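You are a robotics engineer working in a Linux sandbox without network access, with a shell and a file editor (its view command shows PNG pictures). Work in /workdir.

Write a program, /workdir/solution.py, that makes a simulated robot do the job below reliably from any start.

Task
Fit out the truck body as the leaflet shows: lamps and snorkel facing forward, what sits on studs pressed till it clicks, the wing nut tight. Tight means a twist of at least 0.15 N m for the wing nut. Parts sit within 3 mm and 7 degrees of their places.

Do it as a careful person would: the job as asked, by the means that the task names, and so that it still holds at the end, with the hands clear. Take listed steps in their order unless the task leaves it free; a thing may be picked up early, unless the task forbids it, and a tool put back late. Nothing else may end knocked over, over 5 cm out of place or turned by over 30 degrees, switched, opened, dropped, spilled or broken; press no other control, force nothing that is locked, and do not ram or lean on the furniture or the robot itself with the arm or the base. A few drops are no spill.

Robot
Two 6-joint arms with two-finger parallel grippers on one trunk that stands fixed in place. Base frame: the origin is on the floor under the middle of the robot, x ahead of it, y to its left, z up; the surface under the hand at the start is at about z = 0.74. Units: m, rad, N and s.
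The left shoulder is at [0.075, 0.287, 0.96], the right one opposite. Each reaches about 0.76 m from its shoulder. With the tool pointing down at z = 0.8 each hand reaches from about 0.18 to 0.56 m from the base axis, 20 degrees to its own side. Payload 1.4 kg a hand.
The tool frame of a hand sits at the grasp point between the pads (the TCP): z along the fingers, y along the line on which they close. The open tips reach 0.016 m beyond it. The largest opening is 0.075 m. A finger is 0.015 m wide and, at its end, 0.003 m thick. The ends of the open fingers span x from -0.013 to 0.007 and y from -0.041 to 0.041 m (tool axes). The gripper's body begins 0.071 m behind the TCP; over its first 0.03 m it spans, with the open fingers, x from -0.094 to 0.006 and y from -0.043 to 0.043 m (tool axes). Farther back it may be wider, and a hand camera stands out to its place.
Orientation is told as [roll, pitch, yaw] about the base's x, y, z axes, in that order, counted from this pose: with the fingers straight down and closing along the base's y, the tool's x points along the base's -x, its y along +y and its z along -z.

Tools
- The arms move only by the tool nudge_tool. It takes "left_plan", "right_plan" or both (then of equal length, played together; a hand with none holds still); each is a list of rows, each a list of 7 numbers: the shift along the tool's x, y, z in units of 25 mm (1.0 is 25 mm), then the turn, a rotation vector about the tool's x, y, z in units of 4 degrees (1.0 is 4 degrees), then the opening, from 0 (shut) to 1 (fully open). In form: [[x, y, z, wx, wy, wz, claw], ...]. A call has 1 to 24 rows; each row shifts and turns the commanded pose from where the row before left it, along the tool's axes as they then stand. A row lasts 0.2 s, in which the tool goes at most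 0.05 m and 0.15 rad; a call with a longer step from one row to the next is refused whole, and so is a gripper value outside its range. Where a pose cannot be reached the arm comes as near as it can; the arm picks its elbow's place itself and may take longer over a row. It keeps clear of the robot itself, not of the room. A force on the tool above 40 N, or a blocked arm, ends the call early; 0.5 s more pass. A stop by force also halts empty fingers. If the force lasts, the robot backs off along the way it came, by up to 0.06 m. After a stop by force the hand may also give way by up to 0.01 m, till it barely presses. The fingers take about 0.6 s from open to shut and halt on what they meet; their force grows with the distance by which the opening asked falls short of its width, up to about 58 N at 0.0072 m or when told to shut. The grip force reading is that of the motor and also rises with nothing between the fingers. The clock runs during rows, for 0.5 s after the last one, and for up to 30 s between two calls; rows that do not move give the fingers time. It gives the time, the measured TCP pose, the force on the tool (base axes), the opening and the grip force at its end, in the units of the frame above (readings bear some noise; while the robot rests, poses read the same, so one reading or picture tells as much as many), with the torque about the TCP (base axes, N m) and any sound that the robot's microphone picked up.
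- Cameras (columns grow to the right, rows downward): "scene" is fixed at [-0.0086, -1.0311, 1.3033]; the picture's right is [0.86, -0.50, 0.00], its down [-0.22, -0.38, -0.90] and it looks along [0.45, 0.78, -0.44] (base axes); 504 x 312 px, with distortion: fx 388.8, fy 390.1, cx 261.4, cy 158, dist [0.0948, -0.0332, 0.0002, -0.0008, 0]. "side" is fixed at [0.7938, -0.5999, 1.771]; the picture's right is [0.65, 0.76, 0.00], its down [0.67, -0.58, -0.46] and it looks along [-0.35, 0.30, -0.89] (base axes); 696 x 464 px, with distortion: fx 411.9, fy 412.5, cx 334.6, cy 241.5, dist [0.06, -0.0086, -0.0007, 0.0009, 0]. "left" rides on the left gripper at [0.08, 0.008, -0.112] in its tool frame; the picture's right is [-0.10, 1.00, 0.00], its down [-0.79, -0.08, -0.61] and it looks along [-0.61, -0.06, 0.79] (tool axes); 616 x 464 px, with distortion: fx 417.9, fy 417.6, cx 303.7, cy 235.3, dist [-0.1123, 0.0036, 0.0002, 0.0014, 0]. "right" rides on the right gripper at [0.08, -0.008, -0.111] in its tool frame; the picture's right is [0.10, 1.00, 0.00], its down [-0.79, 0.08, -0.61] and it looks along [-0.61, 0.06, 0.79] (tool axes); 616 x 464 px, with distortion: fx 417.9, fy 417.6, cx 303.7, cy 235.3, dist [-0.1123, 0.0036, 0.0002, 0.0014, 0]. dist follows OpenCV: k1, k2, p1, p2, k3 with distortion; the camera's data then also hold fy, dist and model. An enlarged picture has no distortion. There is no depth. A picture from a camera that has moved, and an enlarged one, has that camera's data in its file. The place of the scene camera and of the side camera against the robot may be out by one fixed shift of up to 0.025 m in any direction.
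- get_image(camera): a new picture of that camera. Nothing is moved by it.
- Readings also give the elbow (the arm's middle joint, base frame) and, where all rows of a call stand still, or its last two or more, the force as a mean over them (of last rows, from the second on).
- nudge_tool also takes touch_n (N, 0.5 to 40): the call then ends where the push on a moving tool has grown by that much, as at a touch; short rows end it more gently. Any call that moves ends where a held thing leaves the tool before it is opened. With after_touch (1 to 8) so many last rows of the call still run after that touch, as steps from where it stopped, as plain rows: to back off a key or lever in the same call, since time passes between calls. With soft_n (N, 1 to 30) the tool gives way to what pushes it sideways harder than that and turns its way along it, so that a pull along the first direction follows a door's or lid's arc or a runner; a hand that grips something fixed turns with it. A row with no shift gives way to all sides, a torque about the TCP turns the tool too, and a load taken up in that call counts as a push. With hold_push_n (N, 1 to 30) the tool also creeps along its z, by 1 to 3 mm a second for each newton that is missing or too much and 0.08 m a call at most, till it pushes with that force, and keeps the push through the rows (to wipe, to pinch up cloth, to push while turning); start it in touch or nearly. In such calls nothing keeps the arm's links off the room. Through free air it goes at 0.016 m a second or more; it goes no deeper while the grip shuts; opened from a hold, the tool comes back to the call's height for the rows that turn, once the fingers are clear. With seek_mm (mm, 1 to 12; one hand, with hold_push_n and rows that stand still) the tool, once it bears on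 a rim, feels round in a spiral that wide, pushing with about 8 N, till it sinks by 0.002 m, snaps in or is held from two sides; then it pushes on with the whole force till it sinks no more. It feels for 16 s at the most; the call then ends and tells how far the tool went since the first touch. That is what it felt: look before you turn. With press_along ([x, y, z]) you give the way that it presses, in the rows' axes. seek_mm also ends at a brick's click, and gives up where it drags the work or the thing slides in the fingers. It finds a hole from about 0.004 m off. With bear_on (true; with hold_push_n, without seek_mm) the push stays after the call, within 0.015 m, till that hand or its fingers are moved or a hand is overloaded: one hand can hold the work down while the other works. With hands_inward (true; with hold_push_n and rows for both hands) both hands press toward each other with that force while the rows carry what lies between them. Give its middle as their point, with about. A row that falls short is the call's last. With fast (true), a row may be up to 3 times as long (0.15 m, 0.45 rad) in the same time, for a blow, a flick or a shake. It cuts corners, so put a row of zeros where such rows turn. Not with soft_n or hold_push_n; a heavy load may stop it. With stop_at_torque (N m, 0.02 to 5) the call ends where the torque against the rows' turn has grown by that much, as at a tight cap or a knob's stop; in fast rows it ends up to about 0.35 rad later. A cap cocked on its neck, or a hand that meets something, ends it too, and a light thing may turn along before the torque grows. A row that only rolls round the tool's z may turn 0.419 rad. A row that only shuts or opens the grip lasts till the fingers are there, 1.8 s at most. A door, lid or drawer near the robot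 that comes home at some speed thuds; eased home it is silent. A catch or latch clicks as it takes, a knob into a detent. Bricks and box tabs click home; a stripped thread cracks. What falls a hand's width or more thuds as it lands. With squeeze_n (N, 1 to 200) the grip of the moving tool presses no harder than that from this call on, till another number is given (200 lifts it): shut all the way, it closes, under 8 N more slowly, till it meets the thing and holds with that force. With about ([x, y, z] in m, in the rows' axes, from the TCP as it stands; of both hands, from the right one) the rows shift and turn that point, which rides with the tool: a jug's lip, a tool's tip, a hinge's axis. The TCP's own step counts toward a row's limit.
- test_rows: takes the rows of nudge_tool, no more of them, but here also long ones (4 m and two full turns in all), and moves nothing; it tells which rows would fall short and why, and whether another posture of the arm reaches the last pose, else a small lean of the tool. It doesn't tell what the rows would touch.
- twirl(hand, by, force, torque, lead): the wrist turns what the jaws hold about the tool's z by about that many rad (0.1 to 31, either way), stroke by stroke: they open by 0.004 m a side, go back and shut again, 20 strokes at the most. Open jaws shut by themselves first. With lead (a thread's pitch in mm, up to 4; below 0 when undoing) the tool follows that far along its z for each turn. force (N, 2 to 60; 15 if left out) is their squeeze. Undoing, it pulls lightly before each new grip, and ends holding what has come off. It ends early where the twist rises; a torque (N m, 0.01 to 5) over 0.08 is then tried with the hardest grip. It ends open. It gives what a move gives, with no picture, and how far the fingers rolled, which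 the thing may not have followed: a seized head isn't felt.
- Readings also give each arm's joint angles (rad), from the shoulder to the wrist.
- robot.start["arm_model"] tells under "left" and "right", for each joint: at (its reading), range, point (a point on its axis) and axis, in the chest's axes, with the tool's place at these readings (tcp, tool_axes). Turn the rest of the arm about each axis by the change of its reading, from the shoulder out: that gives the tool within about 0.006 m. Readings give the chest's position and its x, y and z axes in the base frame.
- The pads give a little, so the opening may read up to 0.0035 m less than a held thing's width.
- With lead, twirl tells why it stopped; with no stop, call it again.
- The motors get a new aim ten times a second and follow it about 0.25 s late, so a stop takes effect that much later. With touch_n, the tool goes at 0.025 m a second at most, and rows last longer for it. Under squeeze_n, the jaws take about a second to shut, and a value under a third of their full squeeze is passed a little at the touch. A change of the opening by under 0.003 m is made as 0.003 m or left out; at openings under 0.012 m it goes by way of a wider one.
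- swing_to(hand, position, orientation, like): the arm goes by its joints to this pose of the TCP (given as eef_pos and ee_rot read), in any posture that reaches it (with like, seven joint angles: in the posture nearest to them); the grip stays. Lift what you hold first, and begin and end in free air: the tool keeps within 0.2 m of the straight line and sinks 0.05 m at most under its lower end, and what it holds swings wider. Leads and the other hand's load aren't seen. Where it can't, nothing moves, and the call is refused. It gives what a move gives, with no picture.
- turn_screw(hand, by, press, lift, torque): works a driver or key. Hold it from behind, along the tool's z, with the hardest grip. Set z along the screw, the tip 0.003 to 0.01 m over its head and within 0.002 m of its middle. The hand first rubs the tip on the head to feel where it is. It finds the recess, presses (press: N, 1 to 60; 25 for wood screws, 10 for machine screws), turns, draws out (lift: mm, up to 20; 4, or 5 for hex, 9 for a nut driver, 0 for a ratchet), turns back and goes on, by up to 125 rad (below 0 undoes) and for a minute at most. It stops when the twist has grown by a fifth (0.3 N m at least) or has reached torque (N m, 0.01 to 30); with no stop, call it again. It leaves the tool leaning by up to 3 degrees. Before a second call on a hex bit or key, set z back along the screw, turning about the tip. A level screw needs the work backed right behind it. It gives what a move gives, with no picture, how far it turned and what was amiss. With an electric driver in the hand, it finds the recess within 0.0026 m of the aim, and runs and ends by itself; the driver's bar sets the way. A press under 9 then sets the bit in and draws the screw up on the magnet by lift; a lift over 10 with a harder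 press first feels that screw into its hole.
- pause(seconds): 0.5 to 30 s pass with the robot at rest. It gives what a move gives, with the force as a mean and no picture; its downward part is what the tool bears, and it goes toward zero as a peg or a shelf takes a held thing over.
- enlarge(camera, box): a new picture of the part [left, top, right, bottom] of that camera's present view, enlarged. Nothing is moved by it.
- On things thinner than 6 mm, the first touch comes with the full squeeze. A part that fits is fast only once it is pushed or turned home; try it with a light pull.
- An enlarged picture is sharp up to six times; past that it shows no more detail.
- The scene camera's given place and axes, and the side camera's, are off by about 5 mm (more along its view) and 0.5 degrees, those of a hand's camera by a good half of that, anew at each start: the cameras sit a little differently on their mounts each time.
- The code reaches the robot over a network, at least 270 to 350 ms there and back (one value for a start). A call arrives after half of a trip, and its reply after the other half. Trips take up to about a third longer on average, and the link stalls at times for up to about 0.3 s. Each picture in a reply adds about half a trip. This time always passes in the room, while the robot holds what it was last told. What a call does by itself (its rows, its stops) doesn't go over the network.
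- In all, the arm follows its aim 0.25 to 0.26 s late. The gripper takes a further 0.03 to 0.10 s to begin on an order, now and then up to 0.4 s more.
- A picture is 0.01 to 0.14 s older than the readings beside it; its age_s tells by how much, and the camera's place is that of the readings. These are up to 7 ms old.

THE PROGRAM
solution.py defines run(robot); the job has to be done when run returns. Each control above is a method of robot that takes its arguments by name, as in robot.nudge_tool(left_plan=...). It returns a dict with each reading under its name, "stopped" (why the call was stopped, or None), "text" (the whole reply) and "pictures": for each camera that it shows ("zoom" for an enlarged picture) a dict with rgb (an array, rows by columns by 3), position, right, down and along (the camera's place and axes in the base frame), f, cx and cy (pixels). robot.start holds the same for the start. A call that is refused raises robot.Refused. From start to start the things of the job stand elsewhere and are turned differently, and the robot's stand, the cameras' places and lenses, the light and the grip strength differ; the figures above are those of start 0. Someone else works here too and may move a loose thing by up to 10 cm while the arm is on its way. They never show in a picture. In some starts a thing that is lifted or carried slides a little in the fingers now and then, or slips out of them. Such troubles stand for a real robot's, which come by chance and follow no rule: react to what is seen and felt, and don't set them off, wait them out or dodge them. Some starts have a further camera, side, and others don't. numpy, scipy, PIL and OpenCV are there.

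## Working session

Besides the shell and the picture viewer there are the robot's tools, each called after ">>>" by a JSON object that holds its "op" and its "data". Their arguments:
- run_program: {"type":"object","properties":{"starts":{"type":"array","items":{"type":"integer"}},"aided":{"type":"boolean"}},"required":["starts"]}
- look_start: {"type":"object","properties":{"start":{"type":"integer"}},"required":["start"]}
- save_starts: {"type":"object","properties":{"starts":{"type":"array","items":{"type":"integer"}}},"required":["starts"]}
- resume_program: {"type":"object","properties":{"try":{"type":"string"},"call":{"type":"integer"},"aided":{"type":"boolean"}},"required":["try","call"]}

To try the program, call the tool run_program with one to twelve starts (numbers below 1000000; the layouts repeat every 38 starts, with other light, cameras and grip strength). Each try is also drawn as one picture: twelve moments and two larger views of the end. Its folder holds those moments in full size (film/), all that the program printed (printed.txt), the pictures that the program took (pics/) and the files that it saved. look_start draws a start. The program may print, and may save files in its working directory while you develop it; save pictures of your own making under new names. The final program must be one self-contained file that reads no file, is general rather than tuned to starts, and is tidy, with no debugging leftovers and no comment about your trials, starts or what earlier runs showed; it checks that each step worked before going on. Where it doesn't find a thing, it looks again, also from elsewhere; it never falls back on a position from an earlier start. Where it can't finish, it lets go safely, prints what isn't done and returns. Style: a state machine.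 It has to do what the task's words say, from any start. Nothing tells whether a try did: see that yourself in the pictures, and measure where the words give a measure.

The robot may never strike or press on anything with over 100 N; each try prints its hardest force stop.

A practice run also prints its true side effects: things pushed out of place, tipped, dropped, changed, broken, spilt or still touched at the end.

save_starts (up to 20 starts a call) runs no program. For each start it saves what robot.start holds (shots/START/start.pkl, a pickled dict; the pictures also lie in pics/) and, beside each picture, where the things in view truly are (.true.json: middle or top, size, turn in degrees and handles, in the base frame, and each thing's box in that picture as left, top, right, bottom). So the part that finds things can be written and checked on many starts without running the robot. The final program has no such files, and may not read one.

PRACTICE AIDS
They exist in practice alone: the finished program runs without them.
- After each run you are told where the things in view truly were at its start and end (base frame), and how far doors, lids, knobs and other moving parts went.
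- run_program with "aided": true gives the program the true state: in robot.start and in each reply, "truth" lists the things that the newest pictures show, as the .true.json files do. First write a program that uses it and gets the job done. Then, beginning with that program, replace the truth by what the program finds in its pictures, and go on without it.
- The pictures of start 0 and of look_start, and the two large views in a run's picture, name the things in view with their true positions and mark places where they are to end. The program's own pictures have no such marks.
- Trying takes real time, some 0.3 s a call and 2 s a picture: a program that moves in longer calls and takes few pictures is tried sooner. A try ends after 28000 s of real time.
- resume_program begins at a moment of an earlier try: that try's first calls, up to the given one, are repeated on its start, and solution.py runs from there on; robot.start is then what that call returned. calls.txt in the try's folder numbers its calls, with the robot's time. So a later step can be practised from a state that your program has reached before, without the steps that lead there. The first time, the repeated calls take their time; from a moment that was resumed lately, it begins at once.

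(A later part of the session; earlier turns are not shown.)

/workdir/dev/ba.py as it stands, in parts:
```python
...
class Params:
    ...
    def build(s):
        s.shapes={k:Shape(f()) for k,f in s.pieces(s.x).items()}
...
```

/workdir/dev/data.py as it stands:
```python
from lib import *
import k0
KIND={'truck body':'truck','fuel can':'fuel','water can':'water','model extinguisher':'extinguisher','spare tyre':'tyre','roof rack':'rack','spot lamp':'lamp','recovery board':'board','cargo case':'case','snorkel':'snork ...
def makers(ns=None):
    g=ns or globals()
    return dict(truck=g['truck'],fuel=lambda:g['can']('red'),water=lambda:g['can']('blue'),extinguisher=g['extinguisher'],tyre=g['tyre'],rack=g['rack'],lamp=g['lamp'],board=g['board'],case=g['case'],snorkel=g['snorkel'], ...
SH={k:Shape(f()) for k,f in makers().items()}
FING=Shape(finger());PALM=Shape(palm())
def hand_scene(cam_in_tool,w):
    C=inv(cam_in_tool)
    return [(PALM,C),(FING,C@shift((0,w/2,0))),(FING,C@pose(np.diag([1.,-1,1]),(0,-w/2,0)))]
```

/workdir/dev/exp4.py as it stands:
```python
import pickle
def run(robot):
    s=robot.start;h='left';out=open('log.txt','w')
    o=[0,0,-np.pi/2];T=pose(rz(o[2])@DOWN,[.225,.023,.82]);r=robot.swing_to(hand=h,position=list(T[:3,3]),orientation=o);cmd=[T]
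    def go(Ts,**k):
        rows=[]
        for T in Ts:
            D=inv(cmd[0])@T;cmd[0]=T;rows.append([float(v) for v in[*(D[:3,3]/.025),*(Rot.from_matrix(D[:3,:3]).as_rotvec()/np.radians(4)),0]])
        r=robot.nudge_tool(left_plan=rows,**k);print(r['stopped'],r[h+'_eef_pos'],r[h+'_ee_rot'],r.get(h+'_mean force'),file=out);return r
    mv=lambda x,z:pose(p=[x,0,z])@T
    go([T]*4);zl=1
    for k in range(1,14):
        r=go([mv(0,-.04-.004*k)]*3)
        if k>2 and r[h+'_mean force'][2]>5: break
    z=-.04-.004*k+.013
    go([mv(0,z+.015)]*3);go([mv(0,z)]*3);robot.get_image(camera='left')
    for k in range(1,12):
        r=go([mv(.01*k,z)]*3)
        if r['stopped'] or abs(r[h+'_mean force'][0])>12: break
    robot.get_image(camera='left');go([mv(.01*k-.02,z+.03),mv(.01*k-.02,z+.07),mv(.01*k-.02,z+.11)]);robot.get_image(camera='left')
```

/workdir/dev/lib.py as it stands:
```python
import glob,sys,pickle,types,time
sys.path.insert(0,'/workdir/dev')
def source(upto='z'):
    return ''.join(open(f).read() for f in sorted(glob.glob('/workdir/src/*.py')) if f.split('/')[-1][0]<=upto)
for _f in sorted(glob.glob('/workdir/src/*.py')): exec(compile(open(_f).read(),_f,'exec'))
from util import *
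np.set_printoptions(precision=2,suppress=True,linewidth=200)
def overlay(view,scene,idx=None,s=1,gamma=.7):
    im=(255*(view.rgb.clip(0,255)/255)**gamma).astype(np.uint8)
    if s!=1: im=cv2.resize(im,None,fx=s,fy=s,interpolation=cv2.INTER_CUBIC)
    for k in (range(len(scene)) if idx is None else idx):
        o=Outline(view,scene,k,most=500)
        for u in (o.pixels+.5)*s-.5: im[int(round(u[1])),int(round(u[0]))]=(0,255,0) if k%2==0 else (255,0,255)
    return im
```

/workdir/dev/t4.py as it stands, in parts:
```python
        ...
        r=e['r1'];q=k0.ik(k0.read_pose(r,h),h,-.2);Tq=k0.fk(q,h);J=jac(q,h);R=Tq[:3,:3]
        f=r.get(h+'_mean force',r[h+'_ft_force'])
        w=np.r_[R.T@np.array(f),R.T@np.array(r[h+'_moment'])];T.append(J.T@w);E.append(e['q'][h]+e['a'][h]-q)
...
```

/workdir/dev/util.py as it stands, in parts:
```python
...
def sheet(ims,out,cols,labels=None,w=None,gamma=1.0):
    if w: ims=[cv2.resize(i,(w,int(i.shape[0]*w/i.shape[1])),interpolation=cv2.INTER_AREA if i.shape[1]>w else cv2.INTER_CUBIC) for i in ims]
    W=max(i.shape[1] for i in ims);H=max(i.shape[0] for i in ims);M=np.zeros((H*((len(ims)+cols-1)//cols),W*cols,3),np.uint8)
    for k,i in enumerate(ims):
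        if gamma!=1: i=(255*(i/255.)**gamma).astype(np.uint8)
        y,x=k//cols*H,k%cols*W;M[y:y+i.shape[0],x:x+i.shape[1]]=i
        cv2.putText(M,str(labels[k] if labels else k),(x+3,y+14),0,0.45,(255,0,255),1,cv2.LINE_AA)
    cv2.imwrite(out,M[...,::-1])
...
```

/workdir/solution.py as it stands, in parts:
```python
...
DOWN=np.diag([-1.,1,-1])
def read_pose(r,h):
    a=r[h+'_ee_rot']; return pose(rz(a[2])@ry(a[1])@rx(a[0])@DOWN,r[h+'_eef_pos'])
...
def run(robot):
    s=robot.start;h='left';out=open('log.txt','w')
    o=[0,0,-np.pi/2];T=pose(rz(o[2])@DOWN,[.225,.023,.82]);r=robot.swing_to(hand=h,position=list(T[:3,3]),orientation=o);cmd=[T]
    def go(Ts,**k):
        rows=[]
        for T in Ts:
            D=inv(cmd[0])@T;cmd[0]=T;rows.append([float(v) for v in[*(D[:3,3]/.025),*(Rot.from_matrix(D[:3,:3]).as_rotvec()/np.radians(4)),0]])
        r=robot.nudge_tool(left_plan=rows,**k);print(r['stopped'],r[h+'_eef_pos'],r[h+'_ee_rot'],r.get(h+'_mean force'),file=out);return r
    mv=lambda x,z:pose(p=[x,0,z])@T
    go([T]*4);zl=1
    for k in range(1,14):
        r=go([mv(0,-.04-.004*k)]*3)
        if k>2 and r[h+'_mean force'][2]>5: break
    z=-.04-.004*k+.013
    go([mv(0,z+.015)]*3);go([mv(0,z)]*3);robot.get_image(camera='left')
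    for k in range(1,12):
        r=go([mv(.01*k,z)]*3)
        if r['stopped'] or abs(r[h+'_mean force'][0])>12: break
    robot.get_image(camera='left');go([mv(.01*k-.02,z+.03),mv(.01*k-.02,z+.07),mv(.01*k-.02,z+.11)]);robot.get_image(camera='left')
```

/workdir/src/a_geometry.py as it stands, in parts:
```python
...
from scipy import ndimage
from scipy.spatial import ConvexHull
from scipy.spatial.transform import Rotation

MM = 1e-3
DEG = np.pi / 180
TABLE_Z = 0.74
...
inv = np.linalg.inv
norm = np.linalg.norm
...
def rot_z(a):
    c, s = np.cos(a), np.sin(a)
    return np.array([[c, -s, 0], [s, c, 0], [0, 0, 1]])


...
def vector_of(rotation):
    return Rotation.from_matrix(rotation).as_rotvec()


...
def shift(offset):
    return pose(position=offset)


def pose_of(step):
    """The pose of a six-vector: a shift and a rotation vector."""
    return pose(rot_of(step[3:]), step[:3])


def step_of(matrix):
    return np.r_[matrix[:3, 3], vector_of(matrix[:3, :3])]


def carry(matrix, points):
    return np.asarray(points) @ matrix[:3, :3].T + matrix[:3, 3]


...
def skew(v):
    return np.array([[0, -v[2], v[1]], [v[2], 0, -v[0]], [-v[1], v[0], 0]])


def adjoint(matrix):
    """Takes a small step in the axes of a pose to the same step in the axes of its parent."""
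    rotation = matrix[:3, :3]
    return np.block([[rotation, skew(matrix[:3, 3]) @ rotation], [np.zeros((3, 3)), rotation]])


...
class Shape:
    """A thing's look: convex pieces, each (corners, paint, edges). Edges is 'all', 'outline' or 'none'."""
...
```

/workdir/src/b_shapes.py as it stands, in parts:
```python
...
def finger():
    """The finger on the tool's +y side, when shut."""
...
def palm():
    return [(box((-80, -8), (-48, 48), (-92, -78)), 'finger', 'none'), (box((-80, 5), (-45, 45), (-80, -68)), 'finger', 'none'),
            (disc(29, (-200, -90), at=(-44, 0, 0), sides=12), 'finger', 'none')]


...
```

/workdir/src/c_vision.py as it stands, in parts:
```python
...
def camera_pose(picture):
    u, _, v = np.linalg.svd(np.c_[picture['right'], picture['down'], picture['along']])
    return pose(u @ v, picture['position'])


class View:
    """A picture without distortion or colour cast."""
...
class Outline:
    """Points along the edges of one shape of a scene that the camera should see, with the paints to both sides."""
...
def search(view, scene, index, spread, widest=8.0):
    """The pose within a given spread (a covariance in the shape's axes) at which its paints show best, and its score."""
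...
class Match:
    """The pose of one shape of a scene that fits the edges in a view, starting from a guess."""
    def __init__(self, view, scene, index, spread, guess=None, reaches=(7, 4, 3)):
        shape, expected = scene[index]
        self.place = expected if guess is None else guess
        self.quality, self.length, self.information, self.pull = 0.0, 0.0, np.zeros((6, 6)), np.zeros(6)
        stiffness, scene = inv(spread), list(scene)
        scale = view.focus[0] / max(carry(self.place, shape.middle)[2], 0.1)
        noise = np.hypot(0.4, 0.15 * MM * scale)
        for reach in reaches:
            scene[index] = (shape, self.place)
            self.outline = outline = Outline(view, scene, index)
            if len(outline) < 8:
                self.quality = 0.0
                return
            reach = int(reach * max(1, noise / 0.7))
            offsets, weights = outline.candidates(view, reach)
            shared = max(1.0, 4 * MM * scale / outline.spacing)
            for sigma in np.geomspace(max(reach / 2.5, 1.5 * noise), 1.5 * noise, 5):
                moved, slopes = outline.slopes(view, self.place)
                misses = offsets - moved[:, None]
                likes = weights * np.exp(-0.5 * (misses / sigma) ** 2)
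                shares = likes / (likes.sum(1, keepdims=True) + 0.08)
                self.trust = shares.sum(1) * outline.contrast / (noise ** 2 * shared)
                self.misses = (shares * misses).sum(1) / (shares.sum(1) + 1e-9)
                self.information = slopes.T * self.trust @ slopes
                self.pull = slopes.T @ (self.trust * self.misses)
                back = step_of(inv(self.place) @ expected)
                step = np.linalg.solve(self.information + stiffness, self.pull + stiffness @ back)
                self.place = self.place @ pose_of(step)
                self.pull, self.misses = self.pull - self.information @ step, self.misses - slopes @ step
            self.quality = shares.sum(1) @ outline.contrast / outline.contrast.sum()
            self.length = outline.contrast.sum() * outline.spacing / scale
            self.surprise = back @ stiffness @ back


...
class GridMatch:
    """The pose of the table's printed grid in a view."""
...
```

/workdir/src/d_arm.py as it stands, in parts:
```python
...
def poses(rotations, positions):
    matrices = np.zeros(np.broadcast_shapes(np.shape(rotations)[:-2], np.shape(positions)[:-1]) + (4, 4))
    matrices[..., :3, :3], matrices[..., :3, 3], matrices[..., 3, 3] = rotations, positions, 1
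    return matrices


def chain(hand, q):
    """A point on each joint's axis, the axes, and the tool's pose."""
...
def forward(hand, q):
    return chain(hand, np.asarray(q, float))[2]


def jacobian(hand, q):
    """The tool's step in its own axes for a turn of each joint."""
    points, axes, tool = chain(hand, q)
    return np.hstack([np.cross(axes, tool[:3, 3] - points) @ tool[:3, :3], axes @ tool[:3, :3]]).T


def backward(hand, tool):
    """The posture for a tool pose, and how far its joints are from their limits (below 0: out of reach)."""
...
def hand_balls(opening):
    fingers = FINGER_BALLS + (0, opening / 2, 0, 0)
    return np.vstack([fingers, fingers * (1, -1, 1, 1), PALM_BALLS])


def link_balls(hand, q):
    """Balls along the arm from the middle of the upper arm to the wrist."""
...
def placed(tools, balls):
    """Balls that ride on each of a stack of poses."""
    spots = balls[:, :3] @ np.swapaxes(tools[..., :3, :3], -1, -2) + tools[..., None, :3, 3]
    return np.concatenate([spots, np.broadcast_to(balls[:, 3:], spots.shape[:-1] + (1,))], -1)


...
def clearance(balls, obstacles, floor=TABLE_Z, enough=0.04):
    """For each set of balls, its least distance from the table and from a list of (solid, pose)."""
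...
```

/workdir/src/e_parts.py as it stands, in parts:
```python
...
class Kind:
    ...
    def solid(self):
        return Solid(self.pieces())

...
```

View /workdir/tmp/a.png

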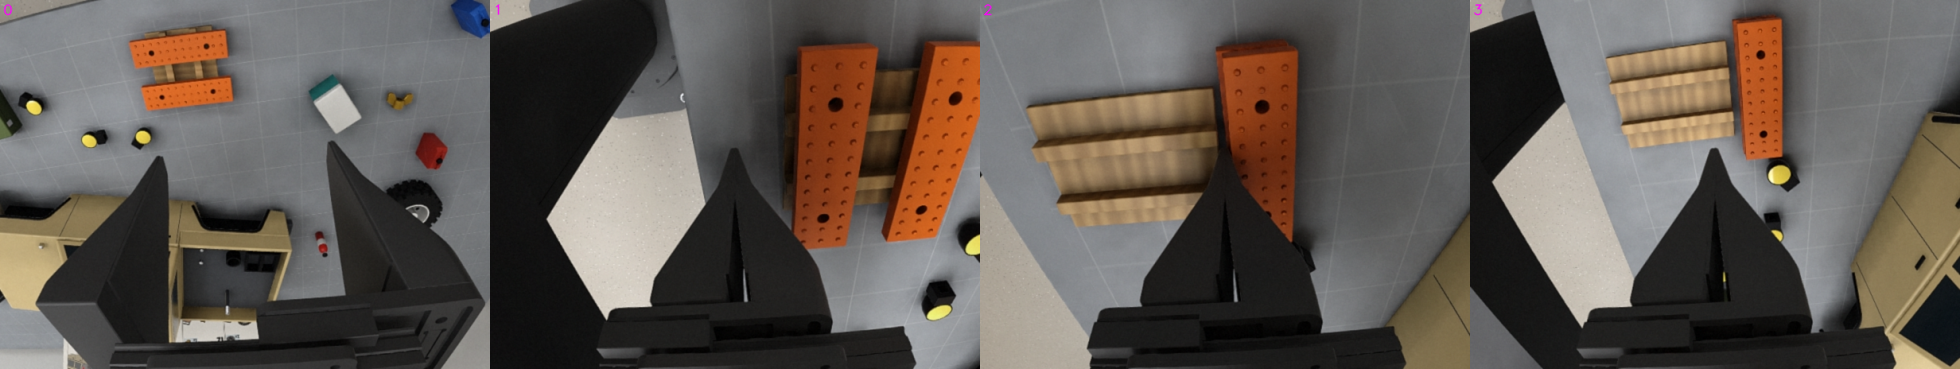

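```bash
cd /workdir; sed -i 's/\[.225,.023,.82\]/[.225,.035,.82]/; s/z=-.04-.004\*k+.013/z=-.04-.004*k+.009/' dev/exp4.py; cat dev/k0.py dev/exp4.py > solution.py
```

```text
(no output)
```

>>> {"op": "run_program", "data": {"starts": [0]}}

```text
start 0: the program ran to its end; ended at 37 s after 27 calls; force stops 0; side effects: none; picture: runs/015_start0/film.png
truly, at the start (base frame, m): truck body middle [0.56, -0.126, 0.818], turned -104.0 degrees; fuel can middle [0.44, 0.321, 0.763], turned -100.0 degrees; water can middle [0.27, 0.335, 0.763], turned -54.0 degrees; model extinguisher middle [0.596, 0.177, 0.763], turned -40.0 degrees; spare tyre middle [0.549, 0.311, 0.757], turned -94.0 degrees; roof rack middle [0.612, -0.508, 0.756], turned -59.0 degrees; spot lamp middle [0.303, -0.168, 0.747], turned -122.0 degrees; spot lamp middle [0.371, -0.049, 0.747], turned -43.0 degrees; spot lamp middle [0.251, -0.501, 0.747], turned -157.0 degrees; spot lamp middle [0.362, -0.111, 0.747], turned 95.0 degrees; recovery board middle [0.27, 0.024, 0.756], turned -92.0 degrees; recovery board middle [0.32, 0.022, 0.756], turned -92.0 degrees; cargo case middle [0.304, -0.221, 0.754], turned 5.0 degrees; snorkel middle [0.374, -0.552, 0.748], turned 111.0 degrees; winch middle [0.239, -0.387, 0.751], turned -24.0 degrees; bull bar middle [0.328, -0.382, 0.748], turned -170.0 degrees
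truly, at the end (base frame, m): truck body middle [0.56, -0.126, 0.818], turned -104.0 degrees; fuel can middle [0.44, 0.321, 0.763], turned -100.0 degrees; water can middle [0.27, 0.335, 0.763], turned -54.0 degrees; model extinguisher middle [0.596, 0.177, 0.763], turned -40.0 degrees; spare tyre middle [0.549, 0.311, 0.757], turned -94.0 degrees; roof rack middle [0.612, -0.508, 0.756], turned -59.0 degrees; spot lamp middle [0.303, -0.168, 0.747], turned -122.0 degrees; spot lamp middle [0.384, -0.063, 0.747], turned -57.0 degrees; spot lamp middle [0.251, -0.501, 0.747], turned -157.0 degrees; spot lamp middle [0.362, -0.111, 0.747], turned 95.0 degrees; recovery board middle [0.355, 0.015, 0.756], turned -111.0 degrees; recovery board middle [0.397, 0.001, 0.756], turned -118.0 degrees; cargo case middle [0.304, -0.221, 0.754], turned 5.0 degrees; snorkel middle [0.374, -0.552, 0.748], turned 111.0 degrees; winch middle [0.239, -0.387, 0.751], turned -24.0 degrees; bull bar middle [0.328, -0.382, 0.748], turned -170.0 degrees
```

```bash
cd /workdir; tail -14 runs/015*/log.txt; cd dev; python -c "
from util import *;import glob
sheet([cv2.imread(f)[...,::-1] for f in sorted(glob.glob('/workdir/runs/015*/pics/*left.png'))],'/workdir/tmp/a.png',4,w=400)"
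```

```text
None [0.2241, 0.0361, 0.7649] [0.0, 0.014, -1.564] [0.85, -2.7, -2.46]
None [0.2261, 0.0322, 0.7631] [0.009, -0.004, -1.564] [0.22, -1.68, 1.05]
None [0.2326, 0.0376, 0.7612] [0.005, 0.006, -1.562] [-2.19, 2.79, 1.83]
None [0.2433, 0.0362, 0.7602] [0.009, -0.002, -1.564] [-3.25, 3.89, 1.6]
None [0.2537, 0.0346, 0.7613] [0.012, -0.009, -1.562] [-3.42, 3.66, 1.88]
None [0.2637, 0.0348, 0.7618] [0.011, -0.007, -1.562] [-3.63, 3.44, 1.78]
None [0.2729, 0.0344, 0.7614] [0.011, -0.007, -1.564] [-3.66, 4.0, 1.41]
None [0.2835, 0.0354, 0.7609] [0.009, -0.004, -1.564] [-3.77, 3.78, 2.03]
None [0.2943, 0.0346, 0.7612] [0.011, -0.007, -1.562] [-3.39, 3.69, 1.25]
None [0.304, 0.0341, 0.7604] [0.011, -0.007, -1.562] [-4.16, 3.96, 1.33]
None [0.3134, 0.0339, 0.7613] [0.012, -0.007, -1.564] [-4.13, 4.18, 1.34]
None [0.3251, 0.0343, 0.7615] [0.014, -0.007, -1.562] [-4.55, 3.59, 1.55]
None [0.3345, 0.0337, 0.7622] [0.012, -0.005, -1.564] [-4.33, 4.04, 2.12]
None [0.3216, 0.0325, 0.8585] [0.014, -0.009, -1.578] None
```

View /workdir/tmp/a.png

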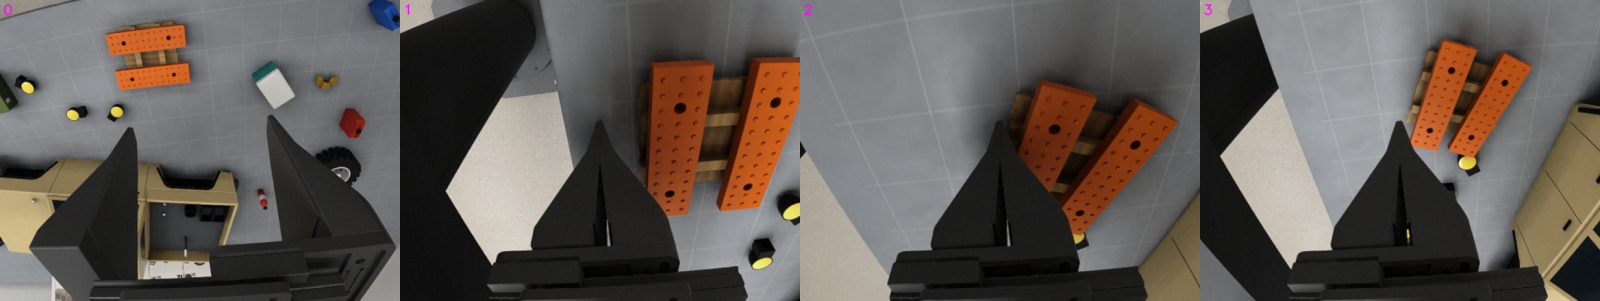

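```bash
cd /workdir
cat > src/f_world.py <<'E'


# ---------------------------------------------------------------- what is where: one Kalman filter over arms, cameras and things

PALM, FINGER = Shape(palm()), Shape(finger())
MIRROR = pose(np.diag([1.0, -1, 1]))
JAWS = Shape([(corners * (1, -1, 1), paint, edges) for corners, paint, edges in finger()])


def spread_of(position, angle):
    """A covariance from standard deviations in mm and degrees."""
    return np.diag(np.r_[np.broadcast_to(position, 3) * MM, np.broadcast_to(angle, 3) * DEG] ** 2)


def spread_about(place, point, position, angle):
    """The same for turns about a point and along the world's axes, told in the axes of a pose."""
    change = adjoint(inv(place) @ shift(point))
    return change @ spread_of(position, angle) @ change.T


class Frame:
    """An uncertain pose that rides on a parent: an arm, another frame, or the world (None)."""

    def __init__(self, world, parent, local, spread):
        self.parent, self.local, self.slots = parent, local, world.claim(self, spread)

    def correct(self, step):
        self.local = self.local @ pose_of(step)

    @property
    def pose(self):
        return self.local if self.parent is None else self.parent.pose @ self.local

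    def slopes(self, size):
        slopes = np.zeros((6, size)) if self.parent is None else adjoint(inv(self.local)) @ self.parent.slopes(size)
        slopes[:, self.slots] += np.eye(6)
        return slopes


class Thing(Frame):
    def __init__(self, world, name, local, spread):
        super().__init__(world, None, local, spread)
        self.name, self.kind, self.solid = name, KINDS[name], KINDS[name].solid
        self.home, self.done = local, False
        world.things.append(self)

    @property
    def middle(self):
        return carry(self.pose, self.solid.middle)

    def rides_on(self, frame):
        return self is frame or self.parent is frame or (isinstance(self.parent, Thing) and self.parent.rides_on(frame))


class Camera(Frame):
    def __init__(self, world, name, picture, arm):
        self.name, self.gain, self.lens = name, None, {key: picture[key] for key in ('f', 'cx', 'cy')}
        self.size = np.array(np.shape(picture['rgb'])[1::-1])
        self.given = camera_pose(picture) if arm is None else inv(arm.read) @ camera_pose(picture)
        super().__init__(world, arm, self.given, spread_of(16, 0.6) if arm is None else spread_of(2.5, 0.3))

    def view(self, picture):
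        view = View(picture, self.gain)
        view.camera, self.gain = self, view.gain
        view.offset = inv(self.given if self.parent is None else self.parent.read @ self.given) @ camera_pose(picture)
        return view

    def pixels(self, points):
        return points[..., :2] / np.maximum(points[..., 2:], 1e-3) * self.lens['f'] + (self.lens['cx'], self.lens['cy'])


class Arm:
    """An arm's readings, and how its tool truly lies off them: by joint offsets, play, a tilt, a shift and a wandering rest."""
    DOUBTS = np.r_[0.012, 0.012, 0.02, 0.03, 0.03, 0.03, [0.0015] * 6, [0.004] * 3, [0.018] * 3, [0.0013] * 3, [0.004] * 3]

    def __init__(self, world, hand, reply):
        self.hand, self.errors, self.slots = hand, np.zeros(len(self.DOUBTS)), world.claim(self, np.diag(self.DOUBTS ** 2))
        self.q, self.play = backward(hand, read_pose(reply, hand))[0], np.zeros(6)
        self.aim, self.ways, self.opening, self.held, self.adrift = self.q, np.zeros(6), OPEN, None, True
        self.note(reply)

    def note(self, reply):
        """Takes in the readings and tells how far the joints went."""
        self.read, self.width = read_pose(reply, self.hand), reply[self.hand + '_width']
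        self.force = np.array(reply.get(self.hand + '_mean force', reply[self.hand + '_ft_force']))
        self.moment = np.array(reply[self.hand + '_moment'])
        before, self.q = self.q, backward(self.hand, self.read)[0]
        self.play = (self.play + (self.q - before) / 0.002).clip(-1, 1)
        return norm(self.q - before)

    def correct(self, step):
        self.errors = self.errors + step

    def effects(self, q):
        """The tool's pose as read, and the shift and turn (world axes) that each error gives it."""
        points, axes, tool = chain(self.hand, q)
        joints = np.concatenate([np.cross(axes, tool[..., None, :3, 3] - points), axes], -1)
        plain = np.broadcast_to(np.eye(6), joints.shape)
        return tool, np.concatenate([joints, joints * self.play[:, None], plain, plain], -2)

    def tool(self, q):
        tool, effects = self.effects(q)
        return displaced(tool, self.errors @ effects)

    def posture(self, tool):
        """The readings at which the tool truly has this pose, and their distance from the joints' limits."""
        q, margin = backward(self.hand, tool)
        for _ in range(3):
            q, margin = backward(self.hand, displaced(tool, -self.errors @ self.effects(q)[1]))
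        return q, margin

    @property
    def pose(self):
        return self.tool(self.q)

    def slopes(self, size):
        slopes = np.zeros((6, size))
        slopes[:, self.slots] = adjoint(pose(self.pose[:3, :3].T)) @ self.effects(self.q)[1].T
        return slopes

    def balls(self):
        return np.vstack([placed(self.pose, hand_balls(self.width)), link_balls(self.hand, self.q)])


def displaced(tools, steps):
    spins = Rotation.from_rotvec(steps[..., 3:].reshape(-1, 3)).as_matrix().reshape(steps.shape[:-1] + (3, 3))
    return poses(spins @ tools[..., :3, :3], tools[..., :3, 3] + steps[..., :3])


class World:
    def __init__(self, start):
        self.spread, self.owners, self.things = np.zeros((0, 0)), [], []
        self.arms = {hand: Arm(self, hand, start) for hand in HANDS}
        self.cameras = {name: Camera(self, name, picture, self.arms.get(name)) for name, picture in start['pictures'].items()}
        self.grid = None

    def claim(self, owner, spread):
        first = len(self.spread)
        self.spread = block_diag(self.spread, spread)
        self.owners.append(owner)
        return slice(first, len(self.spread))

    def note(self, reply):
        for arm in self.arms.values():
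            kept, rest = np.exp(-arm.note(reply) / 0.6), slice(arm.slots.stop - 6, arm.slots.stop)
            arm.errors[-6:] *= kept
            self.spread[rest] *= kept
            self.spread[:, rest] *= kept
            self.spread[rest, rest] += (1 - kept ** 2) * np.diag(arm.DOUBTS[-6:] ** 2)

    def doubt(self, frame, spread):
        self.spread[frame.slots, frame.slots] += spread

    def put(self, frame, parent, local, spread):
        """Forgets what was known of a frame and places it anew."""
        frame.parent, frame.local = parent, local
        self.spread[frame.slots], self.spread[:, frame.slots] = 0, 0
        self.doubt(frame, spread)

    def between(self, base, frame):
        """The pose of a frame in another, and its slopes with all that is uncertain."""
        size = len(self.spread)
        if base is None:
            return frame.pose, frame.slopes(size)
        place = inv(base.pose) @ frame.pose
        return place, frame.slopes(size) - adjoint(inv(place)) @ base.slopes(size)

    def spread_between(self, base, frame):
        slopes = self.between(base, frame)[1]
        return slopes @ self.spread @ slopes.T

    def hand_over(self, frame, parent):
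        """Lets a frame ride on another parent from now on."""
        frame.local, slopes = self.between(parent, frame)
        frame.parent = parent
        self.spread[frame.slots] = slopes @ self.spread
        self.spread[:, frame.slots] = self.spread @ slopes.T

    def fuse(self, base, frame, measured, information, pull=np.zeros(6)):
        """Takes in a measurement of a frame's pose in another."""
        total = np.zeros(len(self.spread))
        for _ in range(3):
            place, slopes = self.between(base, frame)
            shared = self.spread @ slopes.T
            gain = shared @ inv(np.eye(6) + information @ slopes @ shared)
            step = gain @ (information @ (slopes @ total - step_of(inv(measured) @ place)) + pull) - total
            total += step
            for owner in self.owners:
                owner.correct(step[owner.slots])
        self.spread -= gain @ information @ shared.T
        self.spread = (self.spread + self.spread.T) / 2

    def obstacles(self, *left_out):
        solids = [(thing.solid, thing.pose) for thing in self.things if not any(thing.rides_on(frame) for frame in left_out)]
        return solids + [(KINDS['stand'].solid, np.eye(4))]

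    def named(self, name):
        return [thing for thing in self.things if thing.name == name]

    # -------- pictures

    def scene(self, eye):
        """The things, then each hand's palm and two fingers, as a camera at this pose has them."""
        scene = [(thing.solid, thing.pose) for thing in self.things]
        for arm in self.arms.values():
            tool = arm.pose
            scene += [(PALM, tool), (FINGER, tool @ shift(Y * arm.width / 2)), (JAWS, tool @ shift(-Y * arm.width / 2))]
        return [(shape, inv(eye) @ place) for shape, place in scene]

    def accept(self, view, frame, match, floor, offset=np.eye(4)):
        """Fuses a match in a view, allowing for the faults of the model."""
        soften, change = inv(np.eye(6) + match.information @ floor), adjoint(inv(offset))
        self.fuse(view.camera, frame, view.offset @ match.place @ inv(offset),
                  change.T @ soften @ match.information @ change, change.T @ soften @ match.pull)

    def see_grid(self, view):
        eye = view.camera.pose @ view.offset
        if self.grid is None:
            match = GridMatch(view, inv(eye) @ shift((0.45, 0, TABLE_Z)), spread_of((300, 300, 15), (4, 4, 30)), self.scene(eye))
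            if match.quality < 0.5 or match.length < 100:
                return False
            found = eye @ match.place
            self.grid = Frame(self, None, pose(rot_z(vector_of(found[:3, :3])[2]), (*found[:2, 3], TABLE_Z)), spread_of((100, 100, 0), (0, 0, 20)))
        else:
            spread = self.spread_between(view.camera, self.grid) + spread_of(0.5, 0.1)
            match = GridMatch(view, inv(eye) @ self.grid.pose, spread, self.scene(eye))
            log('   grid', view.camera.name, match.quality, match.length, getattr(match, 'surprise', 0))  # dev
            if match.quality < 0.5 or match.length < 80 or match.surprise > 35:
                return False
        self.accept(view, self.grid, match, spread_of(0.2, 0.03))
        return True

    def see_fingers(self, view):
        """Sets a hand's camera right against the fingers that it shows."""
        arm = view.camera.parent
        for k, side in enumerate(SIDES):
            scene, offset = self.scene(view.camera.pose @ view.offset), shift(side * Y * arm.width / 2)
            index, change = len(self.things) + 3 * HANDS.index(arm.hand) + 1 + k, adjoint(inv(offset))
            spread = change @ self.spread_between(view.camera, arm) @ change.T + spread_of(0.3, 0.2)
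            match = Match(view, scene, index, spread, search(view, scene, index, spread)[0])
            log('   finger', arm.hand, match.quality, match.length, match.surprise)  # dev
            if match.quality > 0.4 and match.surprise < 30:
                self.accept(view, arm, match, spread_of(0.4, 0.3), offset)

    def see(self, view, thing, least=0.45):
        """Looks for a thing where it should be: True if it is there, False if not, None if it is out of sight."""
        scene, index = self.scene(view.camera.pose @ view.offset), self.things.index(thing)
        outline = Outline(view, scene, index, 150)
        if len(outline) < 12:
            return None
        floor = spread_about(np.eye(4), thing.solid.middle, 0.15, np.hypot(0.05, 0.15 * MM / thing.solid.radius / DEG))
        spread = self.spread_between(view.camera, thing) + floor
        slopes = outline.slopes(view, scene[index][1])[1]
        wide = np.einsum('ni,ij,nj->n', slopes, spread, slopes).mean() > 2.5 ** 2
        match = Match(view, scene, index, spread, search(view, scene, index, spread)[0] if wide else None)
        log('   see', view.camera.name, thing.name, 'wide' * int(wide), match.quality, match.length / MM, match.surprise, step_of(inv(scene[index][1]) @ match.place) * UNITS)  # dev
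        if match.length < min(1.2 * thing.solid.radius, 0.1):
            return None
        if match.quality < least or match.surprise > 30:
            return False
        self.accept(view, thing, match, floor)
        return True
E
cat > src/g_motion.py <<'E'


# ---------------------------------------------------------------- moving the soft arms

FRICTION = np.array([0.007, 0.023, 0.015, 0.014, 0.014, 0.013])  # how far each joint trails its aim
LEVERS = np.array([0.45, 0.45, 0.4, 0.24, 0.17, 0.08])           # about how far it is from the fingertips
SUBSETS = np.array(list(itertools.product((0, 1), repeat=6)))


class Trouble(Exception):
    """A step did not go as planned."""


def yardstick(tool, points, upright=1.0, tilt=0.012):
    """Rows that turn a small step of the tool into the lengths by which it misses at some points."""
    rotation, rows = tool[:3, :3], []
    for point in points:
        rows.append(np.diag([1, 1, upright]) @ np.c_[rotation, -skew(point - tool[:3, 3]) @ rotation] / np.sqrt(len(points)))
    return np.vstack(rows + [np.c_[np.zeros((3, 3)), tilt * rotation]])


class Driver:
    """Carries out motions, keeping the world up to date."""

    def __init__(self, robot, world):
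        self.robot, self.world, self.reply = robot, world, robot.start

    def call(self, control, **arguments):
        try:
            self.reply = getattr(self.robot, control)(**arguments)
        except self.robot.Refused as refusal:
            raise Trouble(f'{control} was refused: {refusal}')
        self.world.note(self.reply)
        trace(self, control, arguments)  # dev
        return self.reply

    def picture(self, camera, around=None, radius=0.0):
        """A view from a camera, enlarged about a point if one is given; None if that point is not in its picture."""
        if around is None:
            return camera.view(self.robot.get_image(camera=camera.name)['pictures'][camera.name])
        point = carry(inv(camera.pose), around)
        centre = camera.pixels(point)
        if point[2] < 0.03 or (centre < 0).any() or (centre > camera.size).any():
            return None
        half = camera.size / 2 * np.clip(2 * radius * camera.lens['f'] / point[2] / camera.size[1], 1 / 6, 1)
        centre = centre.clip(half, camera.size - half)
        box = [float(value) for value in (*(centre - half), *(centre + half))]
        return camera.view(self.robot.enlarge(camera=camera.name, box=box)['pictures']['zoom'])

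    def anchor(self, arm):
        """Gives the arm a known aim again. Only in free air."""
        if arm.adrift:
            angles = Rotation.from_matrix(arm.read[:3, :3] @ DOWN).as_euler('xyz')
            arm.aim, arm.ways, arm.adrift = arm.q, np.zeros(6), False
            self.call('swing_to', hand=arm.hand, position=arm.read[:3, 3].tolist(), orientation=angles.tolist())

    def play(self, arm, aims, **options):
        """Sends the joints' aims as rows, one for every 0.2 s. False if the arm was stopped on the way."""
        rows = []
        for aim in aims:
            whole = step_of(inv(forward(arm.hand, arm.aim)) @ forward(arm.hand, aim))
            between = forward(arm.hand, np.linspace(arm.aim, aim, 2 + int(max(norm(whole[:3]) / 0.04, norm(whole[3:]) / 0.12))))
            rows += [np.r_[step_of(inv(a) @ b) / np.repeat((0.025, 4 * DEG), 3), arm.opening / OPEN] for a, b in zip(between, between[1:])]
            arm.aim = aim
        for first in range(0, len(rows), 24):
            if self.call('nudge_tool', **{arm.hand + '_plan': np.array(rows[first:first + 24]).tolist()}, **options)['stopped']:
                arm.aim, arm.ways, arm.adrift = arm.q, np.zeros(6), True
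                return False
        return True

    def grip(self, arm, opening):
        rows = 1 + int(abs(opening - arm.width) / 0.025)
        arm.opening = min(opening, OPEN)
        self.play(arm, [arm.aim] * (rows + 1))

    def follow(self, arm, postures, pace=0.025, push=np.zeros(6)):
        """Goes through postures, halting at each, with the aims far enough ahead to overcome the friction."""
        aims, at, ways = [], arm.q, arm.ways
        for q in postures:
            moving = np.abs(q - at) > 0.002
            ways = np.where(moving, np.sign(q - at), ways)
            count = 2 + int(1.3 * np.abs((q - at) * np.maximum(LEVERS, 0.2)).max() / pace)
            eased = (1 - np.cos(np.pi * np.r_[np.arange(1, count + 1) / count, 1])) / 2
            aims += [at + share * (q - at) + ways * FRICTION + push for share in eased]
            at = q
        arm.ways = ways
        if not self.play(arm, aims):
            raise Trouble(f'the {arm.hand} arm was stopped')

    def glide(self, arm, *tools, pace=0.012, push=np.zeros(6)):
        """Takes the tool along straight lines through some poses."""
        aims, at, q, ways = [], arm.pose, arm.q, arm.ways
        for tool in tools:
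            step = np.r_[tool[:3, 3] - at[:3, 3], vector_of(tool[:3, :3] @ at[:3, :3].T)]
            count = 2 + int(1.3 * max(norm(step[:3]), 0.2 * norm(step[3:])) / pace)
            eased = (1 - np.cos(np.pi * np.r_[np.arange(1, count + 1) / count, 1])) / 2
            postures, margins = arm.posture(displaced(at, eased[:, None] * step))
            if margins[-1] < -0.03:
                raise Trouble(f'the {arm.hand} arm cannot reach that far')
            for posture in postures:
                ways = np.where(np.abs(posture - q) > 0.0003, np.sign(posture - q), ways)
                aims.append(posture + ways * FRICTION + push)
                q = posture
            at = tool
        arm.ways = ways
        if not self.play(arm, aims):
            raise Trouble(f'the {arm.hand} arm was stopped')

    def trim(self, arm, goal, rows, rows_count=2):
        """One small step toward a tool pose, by only those joints that are worth moving. False if none is."""
        wanted = rows @ step_of(inv(arm.pose) @ goal)
        slopes = rows @ jacobian(arm.hand, arm.q)
        sizes, used = norm(slopes, axis=0), slopes * SUBSETS[:, None]
        normal = np.swapaxes(used, 1, 2) @ used + np.diag((0.07 * sizes) ** 2 + 1e-9)
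        steps = np.linalg.solve(normal, (wanted @ used)[..., None])[..., 0]
        scatter = SUBSETS * np.where(np.sign(steps) == arm.ways, 0.0006, 0.0015) + 0.07 * np.abs(steps)
        step = steps[(((steps @ slopes.T - wanted) ** 2).sum(1) + ((scatter * sizes) ** 2).sum(1)).argmin()]
        if not step.any():
            return False
        ways, lags = np.sign(step), arm.aim - arm.q
        fresh = 0.85 * ways * FRICTION + 0.4 * (lags - arm.ways * FRICTION).clip(-0.01, 0.01) * (arm.ways != 0)
        start = arm.q + np.where((ways == arm.ways) | (ways == 0), lags, fresh)
        arm.ways = np.where(ways == 0, arm.ways, ways)
        if not self.play(arm, [start + share * step for share in np.r_[np.arange(1, rows_count + 1) / rows_count, 1]]):
            raise Trouble(f'the {arm.hand} arm was stopped')
        return True

    def settle(self, arm, goal, points, within, upright=1.0, tilt=0.012, tries=8):
        """Trims till some points of the tool are near enough to where they belong, and tells how near they are."""
        for attempt in range(tries + 1):
            rows = yardstick(arm.pose, points, upright, tilt)
            miss = norm(rows @ step_of(inv(arm.pose) @ goal))
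            if miss < within or attempt == tries or not self.trim(arm, goal, rows):
                log('  settled', attempt, miss / MM)  # dev
                return miss

    def offsets(self, arm, force, point, torque=np.zeros(3)):
        """How far the joints' aims must lead for the tool to put a force and a torque on something at a point."""
        tool = arm.pose
        wrench = np.r_[force @ tool[:3, :3], (torque + np.cross(point - tool[:3, 3], force)) @ tool[:3, :3]]
        return jacobian(arm.hand, arm.q).T @ wrench / STIFFNESS

    # -------- ways through free air

    def load(self, arm):
        """Balls in the tool's axes for what the hand carries."""
        carried = [placed(inv(arm.pose) @ thing.pose, thing.solid.balls) for thing in self.world.things if thing.rides_on(arm)]
        return np.vstack(carried + [np.zeros((0, 4))])

    def room(self, arm, postures, balls, obstacles, others=True):
        """The clearance of the tool's balls and of the arm's links in each of a stack of postures."""
        body, links = placed(arm.tool(postures), balls), link_balls(arm.hand, postures)
        least = np.minimum(clearance(body, obstacles), clearance(links, obstacles[:-1]))
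        for other in self.world.arms.values():
            if others and other is not arm:
                mine, theirs = np.concatenate([body[:, ::5], links], 1), other.balls()[::-2]
                apart = cdist(mine[..., :3].reshape(-1, 3), theirs[:, :3]) - theirs[:, 3]
                least = np.minimum(least, (apart.min(1).reshape(mine.shape[:2]) - mine[..., 3]).min(1) - 0.03)
        return least

    def route(self, arm, goal):
        """Postures that lead to a goal posture through free air, the hand's load kept level if it is loose; or None."""
        balls, obstacles = np.vstack([hand_balls(max(arm.width, arm.opening)), self.load(arm)]), self.world.obstacles(arm)
        ends = np.array([arm.q, goal])
        tight = self.room(arm, ends, balls, obstacles)
        random = np.random.default_rng(0)
        tools = np.repeat(arm.tool(ends), 40, 0)
        inward = (SHOULDERS[arm.hand] - tools[:, :3, 3]) * (1, 1, 0)
        tools[:, :3, 3] += random.uniform(0.02, 0.22, (80, 1)) * Z + random.uniform(-0.15, 0.5, (80, 1)) * inward + random.normal(0, 0.02, (80, 3))
        lifted = backward(arm.hand, tools)[0]
        mixed = ends[0] + random.uniform(0, 1, (60, 1)) * (ends[1] - ends[0]) + random.normal((0, -0.35, -0.1, 0, 0, 0), 0.3, (60, 6))
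        nodes = np.vstack([lifted, mixed]).clip(LOWEST + 0.06, HIGHEST - 0.06)
        nodes = np.vstack([ends, nodes[self.room(arm, nodes, balls, obstacles) > 0.03]])
        lengths = cdist(nodes * LEVERS, nodes * LEVERS) + 0.06
        up = arm.pose[2, :3] if any(thing.parent is arm.held for thing in self.world.things if arm.held) else None
        checked = set()
        for _ in range(250):
            before = dijkstra(lengths, indices=0, return_predecessors=True)[1]
            if before[1] < 0:
                return None
            way = [1]
            while way[0]:
                way.insert(0, before[way[0]])
            fresh = [pair for pair in zip(way, way[1:]) if pair not in checked]
            if not fresh:
                return nodes[way[1:]]
            a, b = fresh[0]
            line = np.linspace(nodes[a], nodes[b], 3 + int(lengths[a, b] / 0.012))
            needed = np.minimum((0.7 * tight.clip(None, 0.04) - 0.001 + 0.25 * cdist(line * LEVERS, ends * LEVERS)).min(1), 0.022)
            tipped = up is not None and (arm.tool(line)[:, 2, :3] @ up).min() < np.cos(9 * DEG)
            if tipped or (self.room(arm, line, balls, obstacles) < needed).any():
                lengths[a, b] = lengths[b, a] = 0
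            checked.add((a, b))
        return None

    def parking(self, arm):
        return np.array([np.sign(SHOULDERS[arm.hand][1]) * 0.9, -0.2, 1.6, 1.2, np.pi / 2, 0])

    def travel(self, arm, goal):
        """Takes an arm to a posture, with the other one out of its way."""
        other = next(one for one in self.world.arms.values() if one is not arm)
        alone = self.room(arm, goal[None], PALM_BALLS, [(KINDS['stand'].solid, shift(-Z))])[0] > 0.035
        way = self.route(arm, goal) if alone else None
        if way is None and norm(other.q - self.parking(other)) > 0.2:
            self.anchor(other)
            aside = self.route(other, self.parking(other))
            if aside is not None:
                self.follow(other, aside)
            way = self.route(arm, goal)
        if way is None:
            raise Trouble(f'no free way for the {arm.hand} arm')
        self.anchor(arm)
        self.follow(arm, way, 0.03 if arm.held is None else 0.022)
E
python - <<'E'
p='/workdir/src/a_geometry.py';s=open(p).read()
s=s.replace("from scipy.spatial import ConvexHull\n","from scipy.linalg import block_diag\nfrom scipy.sparse.csgraph import dijkstra\nfrom scipy.spatial import ConvexHull\nfrom scipy.spatial.distance import cdist\n");open(p,'w').write(s)
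p='/workdir/src/c_vision.py';s=open(p).read()
s=s.replace("self.quality, self.length, self.information, self.pull = 0.0, 0.0, np.zeros((6, 6)), np.zeros(6)","self.quality, self.length, self.surprise = 0.0, 0.0, 0.0")
s=s.replace("""                self.information = slopes.T * self.trust @ slopes
                self.pull = slopes.T @ (self.trust * self.misses)
""","""                swell = self.trust @ slopes / (self.trust.sum() + 1 / (0.6 * noise) ** 2)  # all edges may seem to lie outward
                self.information = slopes.T * self.trust @ slopes - np.outer(swell, self.trust @ slopes)
                self.pull = slopes.T @ (self.trust * self.misses) - swell * (self.trust @ self.misses)
""")
s=s.replace("""                self.quality = 0.0
                return""","""                self.quality = self.length = 0.0
                return""")
open(p,'w').write(s)
p='/workdir/src/f_world.py';s=open(p).read()
s=s.replace("""PALM, FINGER = Shape(palm()), Shape(finger())
MIRROR = pose(np.diag([1.0, -1, 1]))
JAWS = Shape([(corners * (1, -1, 1), paint, edges) for corners, paint, edges in finger()])
""","""PALM = Shape(palm())
FINGERS = [Shape([(corners * (1, side, 1), paint, edges) for corners, paint, edges in finger()]) for side in SIDES]
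""").replace("scene += [(PALM, tool), (FINGER, tool @ shift(Y * arm.width / 2)), (JAWS, tool @ shift(-Y * arm.width / 2))]","scene += [(PALM, tool)] + [(shape, tool @ shift(side * Y * arm.width / 2)) for shape, side in zip(FINGERS, SIDES)]")
open(p,'w').write(s)
E
cat > dev/devlog.py <<'E'


# ---- development aids
import pickle, time
UNITS = np.r_[[1e3] * 3, [1 / DEG] * 3]
_LOG = {'file': None, 'trace': [], 't': 0.0, 'calls': 0}


def log(*items):
    def fmt(v):
        if isinstance(v, (float, np.floating)): return f'{v:.2f}'
        if isinstance(v, np.ndarray): return '[' + ' '.join(f'{x:.2f}' if abs(x) < 100 else f'{x:.0f}' for x in v.ravel()) + ']'
        return str(v)
    if _LOG['file'] is None: _LOG['file'] = open('log.txt', 'w', buffering=1)
    print(f"{_LOG['t']:6.1f}", *map(fmt, items), file=_LOG['file'])


def trace(driver, control, arguments):
    r = driver.reply; _LOG['t'] = r['time_s']
    _LOG['trace'].append({'control': control, 't': r['time_s'], 'hand': arguments.get('hand') or ('left' if 'left_plan' in arguments else 'right'),
                          **{h: (a.q.copy(), a.aim.copy(), a.ways.copy(), a.force.copy(), a.width) for h, a in driver.world.arms.items()}})
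    known = ('time_s', 'left', 'right', 'chest', 'stops so far')
    extra = [l for l in r['text'].split('\n') if not l.startswith(known)]
    if extra or r['stopped']: log('  !!', control, r['stopped'], extra)
E
cat > build.py <<'E'
"""python build.py [harness.py] : dev build;  python build.py final : stripped build"""
import sys,glob
text=''.join(open(f).read() for f in sorted(glob.glob('/workdir/src/*.py')))
if sys.argv[1:]==['final']: text=''.join(l for l in text.splitlines(True) if not l.rstrip().endswith('# dev'))
else: text+=open('/workdir/dev/devlog.py').read()+''.join('\n\n'+open('/workdir/dev/'+f).read() for f in sys.argv[1:])
compile(text,'solution.py','exec');open('/workdir/solution.py','w').write(text);print(len(text.splitlines()),'lines')
E
cd dev; sed -i "s#^from util import \*#exec(open('/workdir/dev/devlog.py').read())\nfrom util import *#" lib.py; python -c "from lib import *;print(KINDS['stand'].solid.field.shape)"
```

```text
(54, 157, 145)
```

```bash
cd /workdir; export OMP_NUM_THREADS=1 OPENBLAS_NUM_THREADS=1; cd dev; python - <<'E'
from lib import *
ims=[]
for i in (1,4,6,9,14,18,20,25,26,30,34,37):
    s=pickle.load(open(f'/workdir/shots/{i}/start.pkl','rb'));ims.append(View(s['pictures']['scene']).rgb.clip(0,255).astype(np.uint8))
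sheet(ims,'/workdir/tmp/a.png',4,w=490)
print(sum('side' in pickle.load(open(f'/workdir/shots/{i}/start.pkl','rb'))['pictures'] for i in range(38)))
E
```

```text
38
```

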